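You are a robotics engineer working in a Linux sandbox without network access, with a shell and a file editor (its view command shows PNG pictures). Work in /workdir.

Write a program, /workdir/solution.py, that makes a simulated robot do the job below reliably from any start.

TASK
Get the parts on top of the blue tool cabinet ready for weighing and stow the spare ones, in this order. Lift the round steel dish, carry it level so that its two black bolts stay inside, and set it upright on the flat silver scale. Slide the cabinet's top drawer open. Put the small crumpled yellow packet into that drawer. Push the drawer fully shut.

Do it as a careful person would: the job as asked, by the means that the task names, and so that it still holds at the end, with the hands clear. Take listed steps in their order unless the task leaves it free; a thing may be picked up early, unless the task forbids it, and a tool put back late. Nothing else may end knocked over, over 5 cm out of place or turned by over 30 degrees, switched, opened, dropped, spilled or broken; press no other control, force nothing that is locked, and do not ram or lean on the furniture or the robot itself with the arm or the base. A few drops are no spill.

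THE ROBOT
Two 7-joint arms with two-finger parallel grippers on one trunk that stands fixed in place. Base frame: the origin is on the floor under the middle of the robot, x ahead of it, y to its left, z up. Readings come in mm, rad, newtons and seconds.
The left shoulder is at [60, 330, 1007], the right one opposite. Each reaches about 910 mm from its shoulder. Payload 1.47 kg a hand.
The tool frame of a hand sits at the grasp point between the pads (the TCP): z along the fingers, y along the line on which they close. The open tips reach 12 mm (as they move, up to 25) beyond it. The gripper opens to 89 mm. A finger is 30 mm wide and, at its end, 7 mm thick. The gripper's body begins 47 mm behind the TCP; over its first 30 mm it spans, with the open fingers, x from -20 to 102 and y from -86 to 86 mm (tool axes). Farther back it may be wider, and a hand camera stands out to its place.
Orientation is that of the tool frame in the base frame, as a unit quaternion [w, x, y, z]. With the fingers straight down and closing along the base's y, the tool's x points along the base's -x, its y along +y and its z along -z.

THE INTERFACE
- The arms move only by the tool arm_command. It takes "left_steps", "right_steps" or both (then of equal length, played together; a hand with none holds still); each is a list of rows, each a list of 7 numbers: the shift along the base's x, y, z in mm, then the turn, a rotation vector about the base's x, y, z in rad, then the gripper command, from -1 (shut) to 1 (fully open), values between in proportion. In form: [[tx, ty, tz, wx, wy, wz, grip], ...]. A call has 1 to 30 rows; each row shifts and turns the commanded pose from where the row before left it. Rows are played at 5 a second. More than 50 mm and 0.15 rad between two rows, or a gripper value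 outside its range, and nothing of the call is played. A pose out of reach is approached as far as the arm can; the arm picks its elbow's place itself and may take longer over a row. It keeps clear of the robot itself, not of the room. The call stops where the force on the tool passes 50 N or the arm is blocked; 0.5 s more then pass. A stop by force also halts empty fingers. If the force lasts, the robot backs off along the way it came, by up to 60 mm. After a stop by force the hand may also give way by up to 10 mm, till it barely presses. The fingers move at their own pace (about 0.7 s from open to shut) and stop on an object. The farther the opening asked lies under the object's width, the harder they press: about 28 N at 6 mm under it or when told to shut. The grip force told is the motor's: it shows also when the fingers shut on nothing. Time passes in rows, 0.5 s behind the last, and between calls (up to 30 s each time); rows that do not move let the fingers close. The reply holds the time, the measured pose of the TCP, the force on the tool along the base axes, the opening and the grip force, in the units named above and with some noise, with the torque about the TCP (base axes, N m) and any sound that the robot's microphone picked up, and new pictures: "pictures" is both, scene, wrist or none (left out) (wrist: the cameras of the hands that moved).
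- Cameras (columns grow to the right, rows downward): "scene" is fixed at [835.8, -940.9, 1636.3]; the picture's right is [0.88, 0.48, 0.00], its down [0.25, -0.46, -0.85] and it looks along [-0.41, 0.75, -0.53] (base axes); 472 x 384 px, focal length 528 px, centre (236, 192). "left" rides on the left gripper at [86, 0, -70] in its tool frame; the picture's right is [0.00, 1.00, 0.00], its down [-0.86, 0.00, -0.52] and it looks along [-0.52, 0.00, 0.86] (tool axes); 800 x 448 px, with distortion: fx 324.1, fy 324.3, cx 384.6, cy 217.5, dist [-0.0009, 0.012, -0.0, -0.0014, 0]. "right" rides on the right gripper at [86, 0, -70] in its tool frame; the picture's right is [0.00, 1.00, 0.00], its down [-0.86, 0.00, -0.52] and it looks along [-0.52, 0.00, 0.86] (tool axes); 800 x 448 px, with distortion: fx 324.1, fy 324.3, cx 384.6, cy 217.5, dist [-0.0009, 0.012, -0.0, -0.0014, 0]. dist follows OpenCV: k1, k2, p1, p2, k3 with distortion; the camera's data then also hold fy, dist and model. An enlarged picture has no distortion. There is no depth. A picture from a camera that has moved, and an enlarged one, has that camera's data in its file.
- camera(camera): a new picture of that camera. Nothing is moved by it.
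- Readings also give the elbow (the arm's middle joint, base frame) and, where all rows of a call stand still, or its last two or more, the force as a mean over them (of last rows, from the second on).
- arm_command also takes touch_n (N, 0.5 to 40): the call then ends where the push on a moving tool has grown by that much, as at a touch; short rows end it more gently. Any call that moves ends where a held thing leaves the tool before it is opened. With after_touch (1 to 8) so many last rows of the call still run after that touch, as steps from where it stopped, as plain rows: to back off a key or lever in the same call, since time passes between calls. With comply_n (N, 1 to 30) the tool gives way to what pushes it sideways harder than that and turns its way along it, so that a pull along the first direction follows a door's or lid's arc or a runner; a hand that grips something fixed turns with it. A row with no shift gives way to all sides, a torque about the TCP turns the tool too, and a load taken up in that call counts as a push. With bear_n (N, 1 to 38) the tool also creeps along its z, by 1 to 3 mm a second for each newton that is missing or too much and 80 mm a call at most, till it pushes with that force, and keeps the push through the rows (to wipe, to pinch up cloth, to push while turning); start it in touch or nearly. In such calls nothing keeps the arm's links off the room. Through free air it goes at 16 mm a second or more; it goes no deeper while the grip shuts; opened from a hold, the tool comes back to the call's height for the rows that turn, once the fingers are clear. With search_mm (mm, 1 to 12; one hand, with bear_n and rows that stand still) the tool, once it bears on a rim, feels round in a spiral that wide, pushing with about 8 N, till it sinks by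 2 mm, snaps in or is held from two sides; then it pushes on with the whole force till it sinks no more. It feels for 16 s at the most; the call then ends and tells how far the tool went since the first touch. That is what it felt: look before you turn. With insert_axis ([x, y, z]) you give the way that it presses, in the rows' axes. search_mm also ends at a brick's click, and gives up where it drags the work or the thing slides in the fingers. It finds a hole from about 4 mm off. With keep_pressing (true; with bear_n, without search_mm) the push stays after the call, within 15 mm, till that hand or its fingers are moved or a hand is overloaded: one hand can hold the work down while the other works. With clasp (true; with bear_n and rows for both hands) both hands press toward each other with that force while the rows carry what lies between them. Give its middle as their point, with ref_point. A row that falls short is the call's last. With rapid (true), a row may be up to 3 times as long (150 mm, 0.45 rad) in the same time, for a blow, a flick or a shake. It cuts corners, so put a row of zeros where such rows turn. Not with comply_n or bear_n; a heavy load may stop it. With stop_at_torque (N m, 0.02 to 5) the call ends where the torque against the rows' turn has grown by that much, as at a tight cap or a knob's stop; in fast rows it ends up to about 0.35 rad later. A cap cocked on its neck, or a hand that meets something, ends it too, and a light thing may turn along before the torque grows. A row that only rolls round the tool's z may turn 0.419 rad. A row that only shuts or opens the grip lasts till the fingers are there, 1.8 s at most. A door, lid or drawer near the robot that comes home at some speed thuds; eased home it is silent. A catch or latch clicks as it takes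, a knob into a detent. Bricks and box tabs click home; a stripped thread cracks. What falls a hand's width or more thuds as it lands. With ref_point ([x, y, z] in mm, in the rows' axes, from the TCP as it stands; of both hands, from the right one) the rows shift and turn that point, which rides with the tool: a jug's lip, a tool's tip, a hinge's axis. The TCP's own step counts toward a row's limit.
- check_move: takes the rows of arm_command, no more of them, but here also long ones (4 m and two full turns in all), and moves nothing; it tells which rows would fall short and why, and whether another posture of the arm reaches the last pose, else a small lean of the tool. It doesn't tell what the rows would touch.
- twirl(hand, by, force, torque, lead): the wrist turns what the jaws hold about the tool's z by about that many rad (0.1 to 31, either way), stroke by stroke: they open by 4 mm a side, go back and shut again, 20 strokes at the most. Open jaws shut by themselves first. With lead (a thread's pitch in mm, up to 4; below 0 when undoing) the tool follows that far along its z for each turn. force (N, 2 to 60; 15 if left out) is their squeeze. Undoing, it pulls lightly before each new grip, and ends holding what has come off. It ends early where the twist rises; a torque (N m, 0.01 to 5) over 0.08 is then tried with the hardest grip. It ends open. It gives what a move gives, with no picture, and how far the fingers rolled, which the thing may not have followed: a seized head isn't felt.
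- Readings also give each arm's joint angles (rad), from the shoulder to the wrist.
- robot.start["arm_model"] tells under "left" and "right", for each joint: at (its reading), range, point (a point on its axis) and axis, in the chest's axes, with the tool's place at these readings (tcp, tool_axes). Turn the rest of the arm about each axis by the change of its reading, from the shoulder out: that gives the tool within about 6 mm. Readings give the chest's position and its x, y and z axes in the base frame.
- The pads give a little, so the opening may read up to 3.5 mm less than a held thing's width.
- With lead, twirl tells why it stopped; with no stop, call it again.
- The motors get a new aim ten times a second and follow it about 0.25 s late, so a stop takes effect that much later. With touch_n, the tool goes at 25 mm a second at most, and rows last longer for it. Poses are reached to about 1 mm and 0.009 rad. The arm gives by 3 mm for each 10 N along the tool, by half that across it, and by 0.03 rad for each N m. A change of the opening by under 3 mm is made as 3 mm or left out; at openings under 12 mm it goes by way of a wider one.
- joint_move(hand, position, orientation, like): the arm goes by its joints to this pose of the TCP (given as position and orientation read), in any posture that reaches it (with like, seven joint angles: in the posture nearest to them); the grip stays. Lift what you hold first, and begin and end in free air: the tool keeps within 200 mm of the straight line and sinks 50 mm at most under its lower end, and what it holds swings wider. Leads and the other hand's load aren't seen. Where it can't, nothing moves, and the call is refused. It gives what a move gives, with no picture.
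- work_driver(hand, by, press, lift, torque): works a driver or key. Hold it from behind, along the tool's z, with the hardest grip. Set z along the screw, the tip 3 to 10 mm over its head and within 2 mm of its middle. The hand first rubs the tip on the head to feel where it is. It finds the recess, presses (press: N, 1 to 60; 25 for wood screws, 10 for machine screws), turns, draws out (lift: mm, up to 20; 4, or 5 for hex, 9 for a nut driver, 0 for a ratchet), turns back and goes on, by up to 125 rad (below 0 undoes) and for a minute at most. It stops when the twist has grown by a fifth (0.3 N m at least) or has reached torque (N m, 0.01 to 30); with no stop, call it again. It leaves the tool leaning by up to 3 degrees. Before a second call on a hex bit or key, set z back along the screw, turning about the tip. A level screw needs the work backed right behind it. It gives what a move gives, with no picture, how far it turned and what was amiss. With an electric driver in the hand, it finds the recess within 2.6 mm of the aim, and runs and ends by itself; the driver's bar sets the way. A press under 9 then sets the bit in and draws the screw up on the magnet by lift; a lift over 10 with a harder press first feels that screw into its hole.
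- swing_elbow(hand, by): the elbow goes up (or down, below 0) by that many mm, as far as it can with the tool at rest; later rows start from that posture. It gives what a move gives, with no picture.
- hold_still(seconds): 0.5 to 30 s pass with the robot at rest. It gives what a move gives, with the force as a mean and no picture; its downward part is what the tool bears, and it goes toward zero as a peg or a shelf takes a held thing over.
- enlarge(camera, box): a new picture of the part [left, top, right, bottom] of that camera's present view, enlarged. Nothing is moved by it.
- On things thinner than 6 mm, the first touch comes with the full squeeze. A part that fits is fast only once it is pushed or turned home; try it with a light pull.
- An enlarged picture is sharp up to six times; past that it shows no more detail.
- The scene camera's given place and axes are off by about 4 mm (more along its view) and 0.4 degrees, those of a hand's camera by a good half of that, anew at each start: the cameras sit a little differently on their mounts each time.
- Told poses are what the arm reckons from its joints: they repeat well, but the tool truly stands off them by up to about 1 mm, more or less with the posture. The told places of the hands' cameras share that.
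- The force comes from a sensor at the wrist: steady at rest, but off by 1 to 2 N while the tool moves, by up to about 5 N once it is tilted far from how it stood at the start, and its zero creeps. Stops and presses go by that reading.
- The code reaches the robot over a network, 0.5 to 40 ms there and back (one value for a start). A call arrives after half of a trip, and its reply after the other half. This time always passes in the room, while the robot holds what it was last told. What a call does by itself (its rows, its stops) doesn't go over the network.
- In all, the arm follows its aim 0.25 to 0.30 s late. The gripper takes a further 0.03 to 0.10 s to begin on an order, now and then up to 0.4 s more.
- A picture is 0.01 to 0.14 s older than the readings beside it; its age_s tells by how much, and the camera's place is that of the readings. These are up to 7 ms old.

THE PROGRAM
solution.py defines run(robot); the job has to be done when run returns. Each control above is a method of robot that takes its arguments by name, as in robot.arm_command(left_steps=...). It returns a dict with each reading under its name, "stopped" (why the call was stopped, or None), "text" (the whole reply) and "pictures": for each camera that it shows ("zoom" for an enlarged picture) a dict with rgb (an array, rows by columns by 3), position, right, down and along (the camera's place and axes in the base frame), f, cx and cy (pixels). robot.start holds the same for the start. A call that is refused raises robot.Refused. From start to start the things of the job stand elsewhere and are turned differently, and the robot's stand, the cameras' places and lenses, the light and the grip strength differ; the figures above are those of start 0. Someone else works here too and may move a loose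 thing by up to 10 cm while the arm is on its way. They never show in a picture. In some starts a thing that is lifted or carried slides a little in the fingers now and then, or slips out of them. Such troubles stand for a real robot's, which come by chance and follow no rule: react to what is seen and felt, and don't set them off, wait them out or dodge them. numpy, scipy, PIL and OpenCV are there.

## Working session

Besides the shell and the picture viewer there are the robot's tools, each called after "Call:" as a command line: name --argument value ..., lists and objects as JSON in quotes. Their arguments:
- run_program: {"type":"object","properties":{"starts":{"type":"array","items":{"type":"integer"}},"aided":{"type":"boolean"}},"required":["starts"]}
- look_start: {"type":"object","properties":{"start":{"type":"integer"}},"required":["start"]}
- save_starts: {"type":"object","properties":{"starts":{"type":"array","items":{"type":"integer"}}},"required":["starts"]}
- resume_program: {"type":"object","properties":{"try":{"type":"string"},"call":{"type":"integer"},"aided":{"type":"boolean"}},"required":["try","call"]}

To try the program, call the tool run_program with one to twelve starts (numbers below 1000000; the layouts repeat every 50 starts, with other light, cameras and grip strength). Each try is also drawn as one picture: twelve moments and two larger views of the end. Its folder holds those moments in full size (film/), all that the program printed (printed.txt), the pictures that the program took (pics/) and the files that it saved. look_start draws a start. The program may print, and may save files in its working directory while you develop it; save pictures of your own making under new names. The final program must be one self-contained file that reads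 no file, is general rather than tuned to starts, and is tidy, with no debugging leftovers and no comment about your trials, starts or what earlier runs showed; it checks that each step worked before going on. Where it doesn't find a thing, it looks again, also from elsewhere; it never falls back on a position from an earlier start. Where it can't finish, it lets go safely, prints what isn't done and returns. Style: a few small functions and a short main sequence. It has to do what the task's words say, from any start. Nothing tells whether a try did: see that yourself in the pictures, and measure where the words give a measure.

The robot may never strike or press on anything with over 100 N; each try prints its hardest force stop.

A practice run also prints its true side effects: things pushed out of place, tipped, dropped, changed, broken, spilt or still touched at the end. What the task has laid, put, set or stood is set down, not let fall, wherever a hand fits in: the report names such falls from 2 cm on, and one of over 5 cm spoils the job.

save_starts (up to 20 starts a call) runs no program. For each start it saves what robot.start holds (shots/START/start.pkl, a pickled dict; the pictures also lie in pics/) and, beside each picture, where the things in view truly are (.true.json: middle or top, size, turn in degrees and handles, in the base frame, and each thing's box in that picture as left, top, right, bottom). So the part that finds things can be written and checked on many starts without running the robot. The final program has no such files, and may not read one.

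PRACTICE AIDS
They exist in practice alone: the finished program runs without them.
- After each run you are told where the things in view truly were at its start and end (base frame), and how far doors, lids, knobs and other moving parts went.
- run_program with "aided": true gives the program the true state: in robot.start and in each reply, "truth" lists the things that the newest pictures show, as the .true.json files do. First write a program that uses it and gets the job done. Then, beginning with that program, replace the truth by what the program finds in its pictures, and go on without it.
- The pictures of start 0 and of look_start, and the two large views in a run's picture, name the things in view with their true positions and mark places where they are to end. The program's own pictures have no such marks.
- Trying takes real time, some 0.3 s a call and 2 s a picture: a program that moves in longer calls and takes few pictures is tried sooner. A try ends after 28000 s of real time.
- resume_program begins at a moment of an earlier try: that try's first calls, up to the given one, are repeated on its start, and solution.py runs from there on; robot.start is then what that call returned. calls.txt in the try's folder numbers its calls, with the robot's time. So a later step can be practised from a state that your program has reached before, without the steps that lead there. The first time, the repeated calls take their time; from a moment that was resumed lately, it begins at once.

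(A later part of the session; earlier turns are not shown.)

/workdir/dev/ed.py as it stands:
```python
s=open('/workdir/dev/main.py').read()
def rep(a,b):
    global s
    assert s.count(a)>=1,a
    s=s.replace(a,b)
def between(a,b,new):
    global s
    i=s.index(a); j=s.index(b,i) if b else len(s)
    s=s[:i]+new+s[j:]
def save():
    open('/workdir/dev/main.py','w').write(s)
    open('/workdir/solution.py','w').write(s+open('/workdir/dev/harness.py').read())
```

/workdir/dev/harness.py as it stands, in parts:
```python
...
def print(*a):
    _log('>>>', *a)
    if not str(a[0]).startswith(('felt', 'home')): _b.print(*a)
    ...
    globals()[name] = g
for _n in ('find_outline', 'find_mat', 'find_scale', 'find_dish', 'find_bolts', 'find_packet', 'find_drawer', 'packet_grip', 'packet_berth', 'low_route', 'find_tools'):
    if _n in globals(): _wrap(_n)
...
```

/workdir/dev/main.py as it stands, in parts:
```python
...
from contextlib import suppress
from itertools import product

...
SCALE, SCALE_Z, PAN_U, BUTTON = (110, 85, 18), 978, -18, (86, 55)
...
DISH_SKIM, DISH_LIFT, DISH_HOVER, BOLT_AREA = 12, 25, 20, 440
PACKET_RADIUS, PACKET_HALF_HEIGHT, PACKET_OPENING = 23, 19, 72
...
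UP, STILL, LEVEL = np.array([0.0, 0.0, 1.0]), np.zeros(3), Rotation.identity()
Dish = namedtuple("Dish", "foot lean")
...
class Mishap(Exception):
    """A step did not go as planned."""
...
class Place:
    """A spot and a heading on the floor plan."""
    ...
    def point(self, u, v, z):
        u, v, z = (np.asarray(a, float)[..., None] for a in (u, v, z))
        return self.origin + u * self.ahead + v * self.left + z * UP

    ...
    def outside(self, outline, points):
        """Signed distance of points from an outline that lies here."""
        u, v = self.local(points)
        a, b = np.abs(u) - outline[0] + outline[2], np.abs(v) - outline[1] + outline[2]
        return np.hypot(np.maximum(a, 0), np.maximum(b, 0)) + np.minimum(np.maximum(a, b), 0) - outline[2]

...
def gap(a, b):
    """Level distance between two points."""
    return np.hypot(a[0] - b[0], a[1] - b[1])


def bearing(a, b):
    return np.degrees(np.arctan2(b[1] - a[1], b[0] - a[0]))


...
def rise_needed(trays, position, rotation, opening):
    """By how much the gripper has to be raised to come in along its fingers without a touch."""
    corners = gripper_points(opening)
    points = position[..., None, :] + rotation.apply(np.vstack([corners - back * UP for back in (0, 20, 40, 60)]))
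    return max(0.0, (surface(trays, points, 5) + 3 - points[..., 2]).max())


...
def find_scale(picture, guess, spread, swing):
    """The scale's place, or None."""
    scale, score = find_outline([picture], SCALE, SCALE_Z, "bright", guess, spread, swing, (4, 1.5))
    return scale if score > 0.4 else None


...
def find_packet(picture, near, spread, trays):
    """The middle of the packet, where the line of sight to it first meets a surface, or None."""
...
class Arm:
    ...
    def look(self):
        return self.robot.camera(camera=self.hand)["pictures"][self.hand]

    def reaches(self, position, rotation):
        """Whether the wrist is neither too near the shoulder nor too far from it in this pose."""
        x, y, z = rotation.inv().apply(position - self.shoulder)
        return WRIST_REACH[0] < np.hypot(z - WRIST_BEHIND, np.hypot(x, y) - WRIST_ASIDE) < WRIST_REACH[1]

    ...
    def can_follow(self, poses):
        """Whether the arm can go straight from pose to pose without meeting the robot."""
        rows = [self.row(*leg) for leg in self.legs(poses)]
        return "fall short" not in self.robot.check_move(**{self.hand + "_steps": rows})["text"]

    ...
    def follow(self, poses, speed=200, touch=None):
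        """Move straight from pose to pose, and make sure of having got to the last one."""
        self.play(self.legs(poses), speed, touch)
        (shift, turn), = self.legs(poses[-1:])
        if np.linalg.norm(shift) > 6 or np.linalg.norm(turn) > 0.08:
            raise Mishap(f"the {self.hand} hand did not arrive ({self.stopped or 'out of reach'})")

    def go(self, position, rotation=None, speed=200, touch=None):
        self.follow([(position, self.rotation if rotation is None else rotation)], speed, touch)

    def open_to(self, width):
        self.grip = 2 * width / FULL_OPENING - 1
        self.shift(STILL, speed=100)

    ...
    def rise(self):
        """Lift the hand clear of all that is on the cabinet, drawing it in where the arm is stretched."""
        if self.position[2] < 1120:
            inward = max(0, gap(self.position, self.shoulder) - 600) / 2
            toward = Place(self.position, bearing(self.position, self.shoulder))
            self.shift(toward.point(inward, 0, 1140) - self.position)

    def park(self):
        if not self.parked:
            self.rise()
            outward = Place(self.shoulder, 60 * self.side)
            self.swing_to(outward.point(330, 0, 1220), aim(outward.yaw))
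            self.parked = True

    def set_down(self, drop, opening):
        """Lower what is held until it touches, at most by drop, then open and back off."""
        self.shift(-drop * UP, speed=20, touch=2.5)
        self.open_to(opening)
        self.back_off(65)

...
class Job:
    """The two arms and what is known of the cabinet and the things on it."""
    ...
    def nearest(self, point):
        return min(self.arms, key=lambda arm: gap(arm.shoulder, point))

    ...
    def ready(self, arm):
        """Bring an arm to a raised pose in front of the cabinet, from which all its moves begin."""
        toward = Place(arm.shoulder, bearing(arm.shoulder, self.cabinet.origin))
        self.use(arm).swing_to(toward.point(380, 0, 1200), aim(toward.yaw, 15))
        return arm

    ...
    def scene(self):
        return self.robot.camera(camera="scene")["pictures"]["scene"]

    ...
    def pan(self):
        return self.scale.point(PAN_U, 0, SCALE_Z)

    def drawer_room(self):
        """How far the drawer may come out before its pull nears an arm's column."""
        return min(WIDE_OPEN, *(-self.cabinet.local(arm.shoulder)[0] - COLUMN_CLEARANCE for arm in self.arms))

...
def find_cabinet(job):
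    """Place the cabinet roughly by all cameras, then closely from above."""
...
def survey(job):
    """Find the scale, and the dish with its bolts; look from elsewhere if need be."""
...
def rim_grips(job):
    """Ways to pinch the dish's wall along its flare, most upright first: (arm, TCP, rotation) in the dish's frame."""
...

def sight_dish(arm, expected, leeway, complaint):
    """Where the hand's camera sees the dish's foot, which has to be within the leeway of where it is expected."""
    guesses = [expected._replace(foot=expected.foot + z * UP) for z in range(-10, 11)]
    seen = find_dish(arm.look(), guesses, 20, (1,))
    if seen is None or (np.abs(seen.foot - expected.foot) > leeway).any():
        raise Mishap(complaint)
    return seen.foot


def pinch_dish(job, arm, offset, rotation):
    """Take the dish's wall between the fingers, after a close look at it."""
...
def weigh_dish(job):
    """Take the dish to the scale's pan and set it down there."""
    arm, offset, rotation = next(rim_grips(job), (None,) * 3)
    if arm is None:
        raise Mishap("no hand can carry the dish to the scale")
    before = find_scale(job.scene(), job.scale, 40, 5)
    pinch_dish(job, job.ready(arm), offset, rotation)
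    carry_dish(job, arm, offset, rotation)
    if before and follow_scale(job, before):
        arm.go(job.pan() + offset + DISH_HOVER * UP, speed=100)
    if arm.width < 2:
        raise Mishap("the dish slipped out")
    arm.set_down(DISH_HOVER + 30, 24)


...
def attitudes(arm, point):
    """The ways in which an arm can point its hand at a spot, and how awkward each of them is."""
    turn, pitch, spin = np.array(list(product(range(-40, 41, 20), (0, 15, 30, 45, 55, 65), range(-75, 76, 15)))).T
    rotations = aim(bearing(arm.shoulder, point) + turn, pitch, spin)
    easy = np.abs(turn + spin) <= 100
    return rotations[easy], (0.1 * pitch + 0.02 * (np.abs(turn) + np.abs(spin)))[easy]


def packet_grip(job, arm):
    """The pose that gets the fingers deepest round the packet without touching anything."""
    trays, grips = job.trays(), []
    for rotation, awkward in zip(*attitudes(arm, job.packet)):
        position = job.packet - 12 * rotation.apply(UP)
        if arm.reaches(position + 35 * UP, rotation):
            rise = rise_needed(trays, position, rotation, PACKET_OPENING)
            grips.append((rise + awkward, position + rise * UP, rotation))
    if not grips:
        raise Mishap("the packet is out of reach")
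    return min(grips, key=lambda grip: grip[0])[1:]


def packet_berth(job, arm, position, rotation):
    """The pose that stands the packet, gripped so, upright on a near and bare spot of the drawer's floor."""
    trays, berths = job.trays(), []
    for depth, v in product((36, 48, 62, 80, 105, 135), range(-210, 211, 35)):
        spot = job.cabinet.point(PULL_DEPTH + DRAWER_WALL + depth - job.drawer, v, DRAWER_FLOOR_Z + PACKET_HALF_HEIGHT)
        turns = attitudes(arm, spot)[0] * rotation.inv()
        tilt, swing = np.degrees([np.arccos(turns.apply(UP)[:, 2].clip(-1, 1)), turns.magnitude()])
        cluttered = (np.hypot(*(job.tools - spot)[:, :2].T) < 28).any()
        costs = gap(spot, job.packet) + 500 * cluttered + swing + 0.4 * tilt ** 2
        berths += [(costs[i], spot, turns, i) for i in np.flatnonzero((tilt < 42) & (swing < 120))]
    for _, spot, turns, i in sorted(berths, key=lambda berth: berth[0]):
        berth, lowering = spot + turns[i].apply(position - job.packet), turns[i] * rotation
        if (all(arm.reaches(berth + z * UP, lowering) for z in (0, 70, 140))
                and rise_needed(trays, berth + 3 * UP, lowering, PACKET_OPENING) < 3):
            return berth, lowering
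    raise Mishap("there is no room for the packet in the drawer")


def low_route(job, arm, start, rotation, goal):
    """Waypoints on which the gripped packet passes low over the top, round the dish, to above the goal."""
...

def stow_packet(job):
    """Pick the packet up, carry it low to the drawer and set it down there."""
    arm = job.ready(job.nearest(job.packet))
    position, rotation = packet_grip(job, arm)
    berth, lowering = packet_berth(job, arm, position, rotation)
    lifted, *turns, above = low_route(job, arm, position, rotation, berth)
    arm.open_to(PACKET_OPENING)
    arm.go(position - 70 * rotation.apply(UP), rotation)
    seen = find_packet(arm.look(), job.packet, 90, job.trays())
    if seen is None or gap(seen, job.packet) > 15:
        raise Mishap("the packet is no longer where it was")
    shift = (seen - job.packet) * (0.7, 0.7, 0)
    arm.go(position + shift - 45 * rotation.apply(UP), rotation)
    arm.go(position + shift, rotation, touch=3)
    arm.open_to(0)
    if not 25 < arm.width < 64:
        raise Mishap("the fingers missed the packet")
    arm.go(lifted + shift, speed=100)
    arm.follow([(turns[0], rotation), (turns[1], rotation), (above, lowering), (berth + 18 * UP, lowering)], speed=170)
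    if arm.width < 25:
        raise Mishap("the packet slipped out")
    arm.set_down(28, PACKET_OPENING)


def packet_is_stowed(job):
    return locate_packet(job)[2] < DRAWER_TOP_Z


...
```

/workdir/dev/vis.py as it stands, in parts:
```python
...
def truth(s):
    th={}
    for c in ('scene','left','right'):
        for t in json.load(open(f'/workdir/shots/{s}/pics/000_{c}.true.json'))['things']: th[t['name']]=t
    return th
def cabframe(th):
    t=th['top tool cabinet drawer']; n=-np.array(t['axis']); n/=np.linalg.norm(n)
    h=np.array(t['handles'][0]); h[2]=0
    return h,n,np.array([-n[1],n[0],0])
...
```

```bash
cd /workdir/dev; python3 - <<'E'
from ed import *
between('''            inward = max(0, gap(self.position, self.shoulder) - 600) / 2''','''    def park(self):''','''            toward = Place(self.position, bearing(self.position, self.shoulder))
            spots = toward.point(np.arange(0, 201, 20), 0, 1140)
            self.shift(spots[np.argmax([self.reaches(spot, self.rotation) for spot in spots])] - self.position)

''')
between('def packet_grip(','def packet_berth(','''def packet_grips(job, arm):
    """Poses that get the fingers round the packet without touching anything, the deepest and easiest first."""
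    trays, grips = job.trays(), []
    for rotation, awkward in zip(*attitudes(arm, job.packet)):
        position = job.packet - 12 * rotation.apply(UP)
        if all(arm.reaches(position + shift, rotation) for shift in (35 * UP, -70 * rotation.apply(UP))):
            rise = rise_needed(trays, position, rotation, PACKET_OPENING)
            grips.append((rise + awkward, position + rise * UP, rotation))
    return [grip[1:] for grip in sorted(grips, key=lambda grip: grip[0])]


''')
between('def stow_packet(','def packet_is_stowed(','''def plan_stowing(job, arm):
    """Poses that the arm can follow: over the packet, round it, with it lifted, and on into the drawer."""
    for position, rotation in packet_grips(job, arm)[:30]:
        with suppress(Mishap):
            berth, lowering = packet_berth(job, arm, position, rotation)
            *route, above = low_route(job, arm, position, rotation, berth)
            way = [(point, rotation) for point in (position - 70 * rotation.apply(UP), position, *route)]
            way += [(above, lowering), (berth + 18 * UP, lowering)]
            if arm.can_follow(way):
                return way
    raise Mishap("no hand can take the packet to the drawer")


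def stow_packet(job):
    """Pick the packet up, carry it low to the drawer and set it down there."""
    arm = job.ready(job.nearest(job.packet))
    (over, rotation), (position, _), (lifted, _), *onward = plan_stowing(job, arm)
    arm.open_to(PACKET_OPENING)
    arm.go(over, rotation)
    seen = find_packet(arm.look(), job.packet, 90, job.trays())
    if seen is None or gap(seen, job.packet) > 15:
        raise Mishap("the packet is no longer where it was")
    shift = (seen - job.packet) * (0.7, 0.7, 0)
    arm.go(position + shift - 45 * rotation.apply(UP), rotation)
    arm.go(position + shift, rotation, touch=3)
    arm.open_to(0)
    if not 25 < arm.width < 64:
        raise Mishap("the fingers missed the packet")
    arm.go(lifted + shift, speed=100)
    arm.follow(onward, speed=170)
    if arm.width < 25:
        raise Mishap("the packet slipped out")
    arm.set_down(28, PACKET_OPENING)


''')
rep('''def sight_dish(''','''def plan_weighing(job):
    """The first of those grips with which the arm can follow the whole way to the pan."""
    foot, lean = job.dish
    for arm, offset, rotation in islice(rim_grips(job), 12):
        way = [(foot + lean.apply(offset - back * rotation.apply(UP)), lean * rotation) for back in (60, 0)]
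        if job.ready(arm).can_follow(way + [(job.pan() + offset + DISH_HOVER * UP, rotation)]):
            return arm, offset, rotation
    raise Mishap("no hand can carry the dish to the scale")


def sight_dish(''')
rep('''    arm, offset, rotation = next(rim_grips(job), (None,) * 3)
    if arm is None:
        raise Mishap("no hand can carry the dish to the scale")
    before = find_scale(job.scene(), job.scale, 40, 5)
    pinch_dish(job, job.ready(arm), offset, rotation)
''','''    before = find_scale(job.scene(), job.scale, 40, 5)
    arm, offset, rotation = plan_weighing(job)
    pinch_dish(job, arm, offset, rotation)
''')
rep('from itertools import product','from itertools import islice, product')
save()
E
sed -i "s/'packet_grip', //" harness.py; python3 -c "
from ed import *
save()"; cat t_plan.py
```

```text
import sys,pickle,time; sys.path.insert(0,'dev')
from main import *
import vis
rng=np.random.default_rng(0)
class R: pass
def mk(s):
    r=R(); r.start=pickle.load(open(f'shots/{s}/start.pkl','rb')); r.start.setdefault('stopped',None); job=Job(r); th=vis.truth(s)
    h,n,m=vis.cabframe(th); yaw=np.degrees(np.arctan2(n[1],n[0])); job.cabinet=cab=Place(h-2*n,yaw)
    job.scale=Place(np.array(th['bench scale pan']['top'])+18*n,yaw)
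    job.dish=np.array(th['steel parts dish']['centre'])-(0,0,17); job.packet=np.array(th['parts packet']['centre'])
    job.bolts=np.vstack([job.dish+[a,b,17]@np.array([n,m,UP]) for a in range(-35,25,2) for b in (-12,-10,11,13)])
    return job
def moved(job,p,rad,others):
    top=Place(job.cabinet.point(MAT_U,0,0),job.cabinet.yaw)
    while 1:
        a=rng.uniform(0,2*np.pi); q=p+rng.uniform(40,100)*np.array([np.cos(a),np.sin(a),0])
        if top.outside(MAT,q)<-rad and job.scale.outside(SCALE,q)>rad: return q
if __name__=='__main__':
  N=int(sys.argv[2]); bad=0; tot=0
  for s in range(40):
    out=[]
    for k in range(N):
        job=mk(s)
        if sys.argv[1]=='dish':
            if k: d=moved(job,job.dish,60,0)-job.dish; job.dish=job.dish+d; job.bolts=job.bolts+d
            g=next(rim_grips(job),None)
            out.append('NONE%s'%job.dish[:2].round() if g is None else g[0].hand[0]+'%d'%np.degrees(np.arccos(-g[2].apply(UP)[2])))
            bad+=g is None
        else:
            if k: job.packet=moved(job,job.packet,25,0)
            job.dish=job.pan(); job.drawer=job.drawer_room(); cab=job.cabinet
            job.tools=np.vstack([cab.point(np.arange(122+(v+77)*0.14,322,4)-job.drawer,v,857) for v in np.linspace(-77,270,9)])
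            arm=job.nearest(job.packet); t=time.time()
            try:
                p,a=packet_grip(job,arm); b,r=packet_berth(job,arm,p,a); path=low_route(job,arm,p,a,b); pit=lambda r: np.degrees(np.arccos(min(1,-r.apply(UP)[2])))
                u,v=cab.local(b)
                out.append(f"{arm.hand[0]} p{pit(a):.0f}>{np.degrees(np.arccos(min(1,-r.apply(UP)[2]))):.0f} z{p[2]:.0f}/{path[0][2]:.0f} ({u+job.drawer:.0f},{v:.0f}) L{sum(map(gap,path,path[1:])):.0f}" if k==0 else f"{p[2]:.0f}/{path[0][2]-1000:.0f}")
                if time.time()-t>2.5: out.append('SLOW%.0f'%(time.time()-t))
            except Mishap as e:
                out.append(f'[{str(e)[-22:]} {gap(arm.shoulder,job.packet):.0f}]'); bad+=1
        tot+=1
    print(s,*out)
  print(bad,tot)
```

```bash
cd /workdir; python3 - <<'E'
import sys; sys.path.insert(0,'dev')
import vis,numpy as np,collections
D=collections.defaultdict(list)
for s in range(40):
    th=vis.truth(s); h,n,m=vis.cabframe(th); D[(tuple(np.round(h[:2])),round(np.degrees(np.arctan2(n[1],n[0]))))].append(s)
for k,v in D.items(): print([int(x) for x in k[0]],k[1],v)
E
cat > dev/x_plan.py <<'E'

def run(robot):
    job = Job(robot)
    find_cabinet(job)
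    survey(job)
    cab = job.cabinet
    count = [0]
    follow = Arm.can_follow
    def counted(self, poses):
        count[0] += 1
        return follow(self, poses)
    Arm.can_follow = counted
    dish0 = job.dish
    job.dish, job.drawer = Dish(job.pan(), LEVEL), job.drawer_room()
    job.tools = np.vstack([cab.point(np.arange(122 + (v + 77) * 0.14, 322, 4) - job.drawer, v, 857) for v in np.linspace(-77, 270, 9)])
    for v in (150, 245, 275, 305):
        out = []
        for u in range(70, 470, 35):
            job.packet = cab.point(u, v, 979)
            if job.scale.outside(SCALE, job.packet) < 22:
                out.append('  -  '); continue
            arm = job.nearest(job.packet)
            if job.arm is not arm or arm.position[2] > 1250: job.ready(arm)
            count[0] = 0
            try:
                way = plan_stowing(job, arm)
                out.append('%2d/%d' % (way[1][0][2] - 979, count[0]))
            except Mishap:
                out.append('X%d/%d' % (gap(arm.shoulder, job.packet), count[0]))
        _b.print(v, *out)
E
cat dev/main.py dev/x_plan.py dev/harness.py > solution.py
```

```text
[506, -100] 0 [0, 4, 5, 6, 16, 18, 21, 32]
[556, -50] 0 [1, 22, 23, 27, 35]
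[506, -50] 0 [2, 11, 13, 14, 20, 24, 25, 26, 29, 30, 31, 37, 39]
[506, 0] 0 [3, 7, 9, 15, 17, 19, 38]
[358, 358] 45 [8]
[393, -393] -45 [10]
[506, -150] 0 [12]
[429, 287] 45 [28]
[322, -393] -45 [33, 36]
[556, -100] 0 [34]
```

Call:
run_program --starts '[0,1,3,8,10,12,28,33,34]' --aided true

```text
start 0: the program ran to its end; ended at 55 s after 45 calls; force stops 0; side effects: none; picture: runs/020_start0/film.png
truly, at the start (base frame, mm): steel parts dish middle [676.0, -180.0, 977.0], turned 90.0 degrees; bench scale pan top [638.0, 30.0, 978.0], turned 90.0 degrees; top tool cabinet drawer middle [669.0, -100.0, 872.0], slid to 0.0 (shut 0.0, open 375.0); parts packet middle [585.0, 159.0, 979.0], turned 92.0 degrees; bench scale middle [656.0, 30.0, 969.0], turned 90.0 degrees; black bolt middle [665.0, -192.0, 978.0], turned 92.0 degrees; black bolt middle [676.0, -167.0, 978.0], turned 92.0 degrees
truly, at the end (base frame, mm): steel parts dish middle [676.0, -180.0, 977.0], turned 90.0 degrees; bench scale pan top [638.0, 30.0, 978.0], turned 90.0 degrees; top tool cabinet drawer middle [669.0, -100.0, 872.0], slid to 0.0 (shut 0.0, open 375.0); parts packet middle [585.0, 159.0, 979.0], turned 92.0 degrees; bench scale middle [656.0, 30.0, 969.0], turned 90.0 degrees
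truly, parts that move: top tool cabinet drawer slides from 0 (shut) to 375 (open) mm: 0 at the start, 0 to 0 on the way, 0 at the end
150   -     -     -     -     -     -     -   13/1 12/1 11/1  9/1 X937/0
245 21/1 12/1 12/1 12/1 17/1 17/1 13/1 13/1 12/1 12/1 11/1 X913/0
275 12/1 12/1 12/1 12/1 12/1 12/1 12/1 13/1 13/1 12/1 11/1 X907/0
305 21/1 12/1 12/1 12/1 17/1 17/1 19/1 20/1 20/1 20/1 20/1 18/1

start 1: the program ran to its end; ended at 48 s after 39 calls; force stops 0; side effects: none; picture: runs/020_start1/film.png
truly, at the start (base frame, mm): steel parts dish middle [791.0, -130.0, 977.0], turned 90.0 degrees; bench scale pan top [753.0, 80.0, 978.0], turned 90.0 degrees; top tool cabinet drawer middle [719.0, -50.0, 872.0], slid to 0.0 (shut 0.0, open 375.0); parts packet middle [633.0, 252.0, 979.0], turned 162.0 degrees
truly, at the end (base frame, mm): steel parts dish middle [791.0, -130.0, 977.0], turned 90.0 degrees; bench scale pan top [753.0, 80.0, 978.0], turned 90.0 degrees; top tool cabinet drawer middle [719.0, -50.0, 872.0], slid to 0.0 (shut 0.0, open 375.0); parts packet middle [633.0, 252.0, 979.0], turned 162.0 degrees
truly, parts that move: top tool cabinet drawer slides from 0 (shut) to 375 (open) mm: 0 at the start, 0 to 0 on the way, 0 at the end
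150 12/1   -     -     -     -     -     -     -   20/1 X908/0 X942/0 X976/0
245 12/1 12/1 15/1 17/1 17/1 21/1 23/1 20/1 11/1 11/1 X924/0 X959/0
275 12/1 12/1 12/1 12/1 12/1 13/1 13/1 12/1 12/1 11/1 X920/0 X955/0
305 21/1 12/1 12/1 19/1 19/1 20/1 20/1 20/1 20/1 20/1 X918/0 X952/0

start 3: the program ran to its end; ended at 55 s after 46 calls; force stops 0; side effects: none; picture: runs/020_start3/film.png
truly, at the start (base frame, mm): steel parts dish middle [678.0, -80.0, 977.0], turned 90.0 degrees; bench scale pan top [640.0, 130.0, 978.0], turned 90.0 degrees; top tool cabinet drawer middle [669.0, 0.0, 872.0], slid to 0.0 (shut 0.0, open 375.0); parts packet middle [786.0, 271.0, 979.0], turned 43.0 degrees; bench scale middle [658.0, 130.0, 969.0], turned 90.0 degrees; black bolt middle [667.0, -91.0, 978.0], turned 92.0 degrees; black bolt middle [678.0, -67.0, 978.0], turned 92.0 degrees; bench scale tare button middle [744.0, 185.0, 979.0], slid to -0.0 (shut 0.0, open 2.0)
truly, at the end (base frame, mm): steel parts dish middle [678.0, -80.0, 977.0], turned 90.0 degrees; bench scale pan top [640.0, 130.0, 978.0], turned 90.0 degrees; top tool cabinet drawer middle [669.0, 0.0, 872.0], slid to 0.0 (shut 0.0, open 375.0); parts packet middle [786.0, 271.0, 979.0], turned 43.0 degrees; bench scale middle [658.0, 130.0, 969.0], turned 90.0 degrees; black bolt middle [678.0, -67.0, 978.0], turned 92.0 degrees; black bolt middle [667.0, -91.0, 978.0], turned 92.0 degrees; bench scale tare button middle [744.0, 185.0, 979.0], slid to -0.0 (shut 0.0, open 2.0)
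truly, parts that move: top tool cabinet drawer slides from 0 (shut) to 375 (open) mm: 0 at the start, 0 to 0 on the way, 0 at the end; bench scale tare button slides from 0 (shut) to 2 (open) mm: -0 at the start, -0 to -0 on the way, -0 at the end
150   -     -     -     -     -     -     -   13/1 12/1 12/1 11/1 X911/0
245 21/1 12/1 12/1 12/1 17/1 15/1 12/1 13/1 13/1 12/1 12/1  9/1
275 12/1 12/1 12/1 12/1 12/1 12/1 12/1 13/1 13/1 12/1 12/1  9/1
305 21/1 12/1 12/1 12/1 19/1 19/1 19/1 20/1 20/1 20/1 20/1 18/1

start 8: the program ran to its end; ended at 111 s after 74 calls; force stops 0; side effects: none; picture: runs/020_start8/film.png
truly, at the start (base frame, mm): steel parts dish middle [526.0, 413.0, 977.0], turned 135.0 degrees; bench scale pan top [351.0, 535.0, 978.0], turned 135.0 degrees; top tool cabinet drawer middle [473.0, 473.0, 872.0], slid to 0.0 (shut 0.0, open 375.0); parts packet middle [337.0, 742.0, 979.0], turned 64.0 degrees; bench scale middle [363.0, 547.0, 969.0], turned 135.0 degrees; black bolt middle [517.0, 422.0, 978.0], turned 137.0 degrees; black bolt middle [527.0, 397.0, 978.0], turned 137.0 degrees; bench scale tare button middle [385.0, 647.0, 979.0], slid to -0.0 (shut 0.0, open 2.0)
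truly, at the end (base frame, mm): steel parts dish middle [526.0, 413.0, 977.0], turned 135.0 degrees; bench scale pan top [351.0, 535.0, 978.0], turned 135.0 degrees; top tool cabinet drawer middle [473.0, 473.0, 872.0], slid to 0.0 (shut 0.0, open 375.0); parts packet middle [337.0, 742.0, 979.0], turned 64.0 degrees; black bolt middle [527.0, 397.0, 978.0], turned 137.0 degrees; black bolt middle [517.0, 422.0, 978.0], turned 137.0 degrees; bench scale middle [363.0, 547.0, 969.0], turned 135.0 degrees; bench scale tare button middle [385.0, 647.0, 979.0], slid to -0.0 (shut 0.0, open 2.0); oil can middle [788.0, 434.0, 1053.0], turned 155.0 degrees; second tool cabinet drawer middle [473.0, 473.0, 779.0], slid to 0.0 (shut 0.0, open 375.0)
truly, parts that move: top tool cabinet drawer slides from 0 (shut) to 375 (open) mm: 0 at the start, 0 to 0 on the way, 0 at the end; bench scale tare button slides from 0 (shut) to 2 (open) mm: -0 at the start, -0 to -0 on the way, -0 at the end; second tool cabinet drawer slides from 0 (shut) to 375 (open) mm: 0 at the start, 0 to 0 on the way, 0 at the end
150   -     -     -     -     -     -   12/1 12/1 12/1 12/1 12/1 12/1
245 21/1 12/1 12/1 12/1 12/1 12/1 12/1 12/1 12/1 12/1 12/1 12/1
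275 12/1 12/1 12/1 12/1 12/1 12/1 12/1 12/1 12/1 12/1 12/1 12/1
305 21/1 17/4 17/4 12/1 12/4 12/4 12/4 12/5 12/5 12/4 19/1 19/1

start 10: the program ran to its end; ended at 59 s after 47 calls; force stops 0; side effects: none; picture: runs/020_start10/film.png
truly, at the start (base frame, mm): steel parts dish middle [502.0, -615.0, 977.0], turned 45.0 degrees; bench scale pan top [624.0, -440.0, 978.0], turned 45.0 degrees; top tool cabinet drawer middle [509.0, -509.0, 872.0], slid to 0.0 (shut 0.0, open 375.0); parts packet middle [837.0, -520.0, 979.0], turned 79.0 degrees; black bolt middle [486.0, -616.0, 978.0], turned 47.0 degrees; black bolt middle [511.0, -606.0, 978.0], turned 47.0 degrees; bench scale middle [636.0, -453.0, 969.0], turned 45.0 degrees
truly, at the end (base frame, mm): steel parts dish middle [502.0, -615.0, 977.0], turned 45.0 degrees; bench scale pan top [624.0, -440.0, 978.0], turned 45.0 degrees; top tool cabinet drawer middle [509.0, -509.0, 872.0], slid to 0.0 (shut 0.0, open 375.0); parts packet middle [837.0, -520.0, 979.0], turned 79.0 degrees; bench scale middle [636.0, -453.0, 969.0], turned 45.0 degrees; black bolt middle [511.0, -606.0, 978.0], turned 47.0 degrees; black bolt middle [486.0, -616.0, 978.0], turned 47.0 degrees; bench scale tare button middle [736.0, -474.0, 979.0], slid to -0.0 (shut 0.0, open 2.0); second tool cabinet drawer middle [509.0, -509.0, 779.0], slid to 0.0 (shut 0.0, open 375.0)
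truly, parts that move: top tool cabinet drawer slides from 0 (shut) to 375 (open) mm: 0 at the start, 0 to 0 on the way, 0 at the end; bench scale tare button slides from 0 (shut) to 2 (open) mm: -0 at the start, -0 to -0 on the way, -0 at the end; second tool cabinet drawer slides from 0 (shut) to 375 (open) mm: 0 at the start, 0 to 0 on the way, 0 at the end
150 12/1   -     -     -     -     -     -     -   12/1 13/1 13/1 12/1
245 12/1 12/1 12/1 12/1 12/1 12/1 12/1 13/1 13/1 13/1 12/1 13/1
275 12/1 12/1 12/1 12/1 12/1 12/1 12/1 13/1 13/1 12/1 12/1 11/1
305 21/1 12/1 12/1 12/1 15/1 13/1 13/1 12/1 12/1 14/1  9/1 20/1

start 12: the program ran to its end; ended at 54 s after 44 calls; force stops 0; side effects: none; picture: runs/020_start12/film.png
truly, at the start (base frame, mm): steel parts dish middle [662.0, -230.0, 977.0], turned 90.0 degrees; bench scale pan top [627.0, -20.0, 978.0], turned 90.0 degrees; top tool cabinet drawer middle [669.0, -150.0, 872.0], slid to 0.0 (shut 0.0, open 375.0); parts packet middle [661.0, 112.0, 979.0], turned -7.0 degrees; black bolt middle [651.0, -241.0, 978.0], turned 92.0 degrees; bench scale middle [645.0, -20.0, 969.0], turned 90.0 degrees
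truly, at the end (base frame, mm): steel parts dish middle [662.0, -230.0, 977.0], turned 90.0 degrees; bench scale pan top [627.0, -20.0, 978.0], turned 90.0 degrees; top tool cabinet drawer middle [669.0, -150.0, 872.0], slid to 0.0 (shut 0.0, open 375.0); parts packet middle [661.0, 112.0, 979.0], turned -7.0 degrees; bench scale middle [645.0, -20.0, 969.0], turned 90.0 degrees
truly, parts that move: top tool cabinet drawer slides from 0 (shut) to 375 (open) mm: 0 at the start, 0 to 0 on the way, 0 at the end
150   -     -     -     -     -     -   13/1 12/1 12/1 11/1 X920/0 X953/0
245 21/1 12/1 12/1 17/1 17/1 15/1 13/1 13/1 12/1 12/1  9/1 X924/0
275 12/1 12/1 12/1 12/1 12/1 12/1 13/1 13/1 12/1 12/1 11/1 X917/0
305 21/1 12/1 12/1 12/1 17/1 17/1 20/1 20/1 20/1 20/1 20/1 X911/0

start 28: the program ran to its end; ended at 78 s after 49 calls; force stops 0; side effects: none; picture: runs/020_start28/film.png
truly, at the start (base frame, mm): steel parts dish middle [647.0, 392.0, 977.0], turned 135.0 degrees; bench scale pan top [472.0, 514.0, 978.0], turned 135.0 degrees; top tool cabinet drawer middle [544.0, 402.0, 872.0], slid to 0.0 (shut 0.0, open 375.0); parts packet middle [301.0, 578.0, 979.0], turned -141.0 degrees; bench scale middle [484.0, 527.0, 969.0], turned 135.0 degrees; bench scale tare button middle [506.0, 626.0, 979.0], slid to -0.0 (shut 0.0, open 2.0); black bolt middle [638.0, 401.0, 978.0], turned 137.0 degrees; black bolt middle [648.0, 377.0, 978.0], turned 137.0 degrees
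truly, at the end (base frame, mm): steel parts dish middle [647.0, 392.0, 977.0], turned 135.0 degrees; bench scale pan top [472.0, 514.0, 978.0], turned 135.0 degrees; top tool cabinet drawer middle [544.0, 402.0, 872.0], slid to 0.0 (shut 0.0, open 375.0); parts packet middle [301.0, 578.0, 979.0], turned -141.0 degrees; black bolt middle [648.0, 377.0, 978.0], turned 137.0 degrees; black bolt middle [638.0, 401.0, 978.0], turned 137.0 degrees; bench scale middle [484.0, 527.0, 969.0], turned 135.0 degrees; bench scale tare button middle [506.0, 626.0, 979.0], slid to -0.0 (shut 0.0, open 2.0); second tool cabinet drawer middle [544.0, 402.0, 779.0], slid to 0.0 (shut 0.0, open 375.0)
truly, parts that move: top tool cabinet drawer slides from 0 (shut) to 375 (open) mm: 0 at the start, 0 to 0 on the way, 0 at the end; bench scale tare button slides from 0 (shut) to 2 (open) mm: -0 at the start, -0 to -0 on the way, -0 at the end; second tool cabinet drawer slides from 0 (shut) to 375 (open) mm: 0 at the start, 0 to 0 on the way, 0 at the end
150 12/1   -     -     -     -     -     -     -   12/1 12/1 12/1 12/1
245 12/1 12/1 12/1 12/1 12/1 12/1 12/1 12/1 12/1 12/1 12/1 12/1
275 12/1 12/1 12/1 12/1 12/1 12/1 12/1 12/1 12/1 12/1 12/1 12/1
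305 21/1 12/1 12/1 12/1 12/1 12/1 12/1 12/1 12/2 12/2 19/1 19/1

start 33: the program ran to its end; ended at 63 s after 47 calls; force stops 0; side effects: none; picture: runs/020_start33/film.png
truly, at the start (base frame, mm): steel parts dish middle [428.0, -612.0, 977.0], turned 45.0 degrees; bench scale pan top [549.0, -436.0, 978.0], turned 45.0 degrees; top tool cabinet drawer middle [438.0, -509.0, 872.0], slid to 0.0 (shut 0.0, open 375.0); parts packet middle [675.0, -371.0, 979.0], turned 158.0 degrees; black bolt middle [412.0, -612.0, 978.0], turned 47.0 degrees; black bolt middle [437.0, -603.0, 978.0], turned 47.0 degrees; bench scale middle [562.0, -449.0, 969.0], turned 45.0 degrees
truly, at the end (base frame, mm): steel parts dish middle [428.0, -612.0, 977.0], turned 45.0 degrees; bench scale pan top [549.0, -436.0, 978.0], turned 45.0 degrees; top tool cabinet drawer middle [438.0, -509.0, 872.0], slid to 0.0 (shut 0.0, open 375.0); parts packet middle [675.0, -371.0, 979.0], turned 158.0 degrees; bench scale middle [562.0, -449.0, 969.0], turned 45.0 degrees; black bolt middle [437.0, -603.0, 978.0], turned 47.0 degrees; black bolt middle [412.0, -612.0, 978.0], turned 47.0 degrees; bench scale tare button middle [662.0, -471.0, 979.0], slid to -0.0 (shut 0.0, open 2.0); second tool cabinet drawer middle [438.0, -509.0, 779.0], slid to 0.0 (shut 0.0, open 375.0)
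truly, parts that move: top tool cabinet drawer slides from 0 (shut) to 375 (open) mm: 0 at the start, 0 to 0 on the way, 0 at the end; bench scale tare button slides from 0 (shut) to 2 (open) mm: -0 at the start, -0 to -0 on the way, -0 at the end; second tool cabinet drawer slides from 0 (shut) to 375 (open) mm: 0 at the start, 0 to 0 on the way, 0 at the end
150 12/1   -     -     -     -     -     -     -   12/1 12/1 12/1 13/1
245 12/1 12/1 12/1 12/1 12/1 12/1 12/1 12/1 12/1 12/1 13/1 13/1
275 12/1 12/1 12/1 12/1 12/1 12/1 12/1 12/1 12/1 13/1 13/1 13/1
305 21/1 12/1 12/1 12/1 12/1 15/1 15/1 15/1 13/1 13/1 12/1 20/1

start 34: the program ran to its end; ended at 52 s after 39 calls; force stops 0; side effects: none; picture: runs/020_start34/film.png
truly, at the start (base frame, mm): steel parts dish middle [787.0, -180.0, 977.0], turned 90.0 degrees; bench scale pan top [749.0, 30.0, 978.0], turned 90.0 degrees; top tool cabinet drawer middle [719.0, -100.0, 872.0], slid to 0.0 (shut 0.0, open 375.0); parts packet middle [810.0, 167.0, 979.0], turned -52.0 degrees
truly, at the end (base frame, mm): steel parts dish middle [787.0, -180.0, 977.0], turned 90.0 degrees; bench scale pan top [749.0, 30.0, 978.0], turned 90.0 degrees; top tool cabinet drawer middle [719.0, -100.0, 872.0], slid to 0.0 (shut 0.0, open 375.0); parts packet middle [810.0, 167.0, 979.0], turned -52.0 degrees
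truly, parts that move: top tool cabinet drawer slides from 0 (shut) to 375 (open) mm: 0 at the start, 0 to 0 on the way, 0 at the end
150 12/1   -     -     -     -     -     -     -   18/1 X918/0 X951/0 X985/0
245 12/1 12/1 15/1 17/1 18/1 18/1 16/1 16/1 12/1  9/1 X928/0 X962/0
275 12/1 12/1 12/1 12/1 12/1 13/1 13/1 12/1 12/1 11/1 X922/0 X957/0
305 21/1 12/1 12/1 17/1 17/1 20/1 20/1 20/1 20/1 20/1 X918/0 X953/0
```

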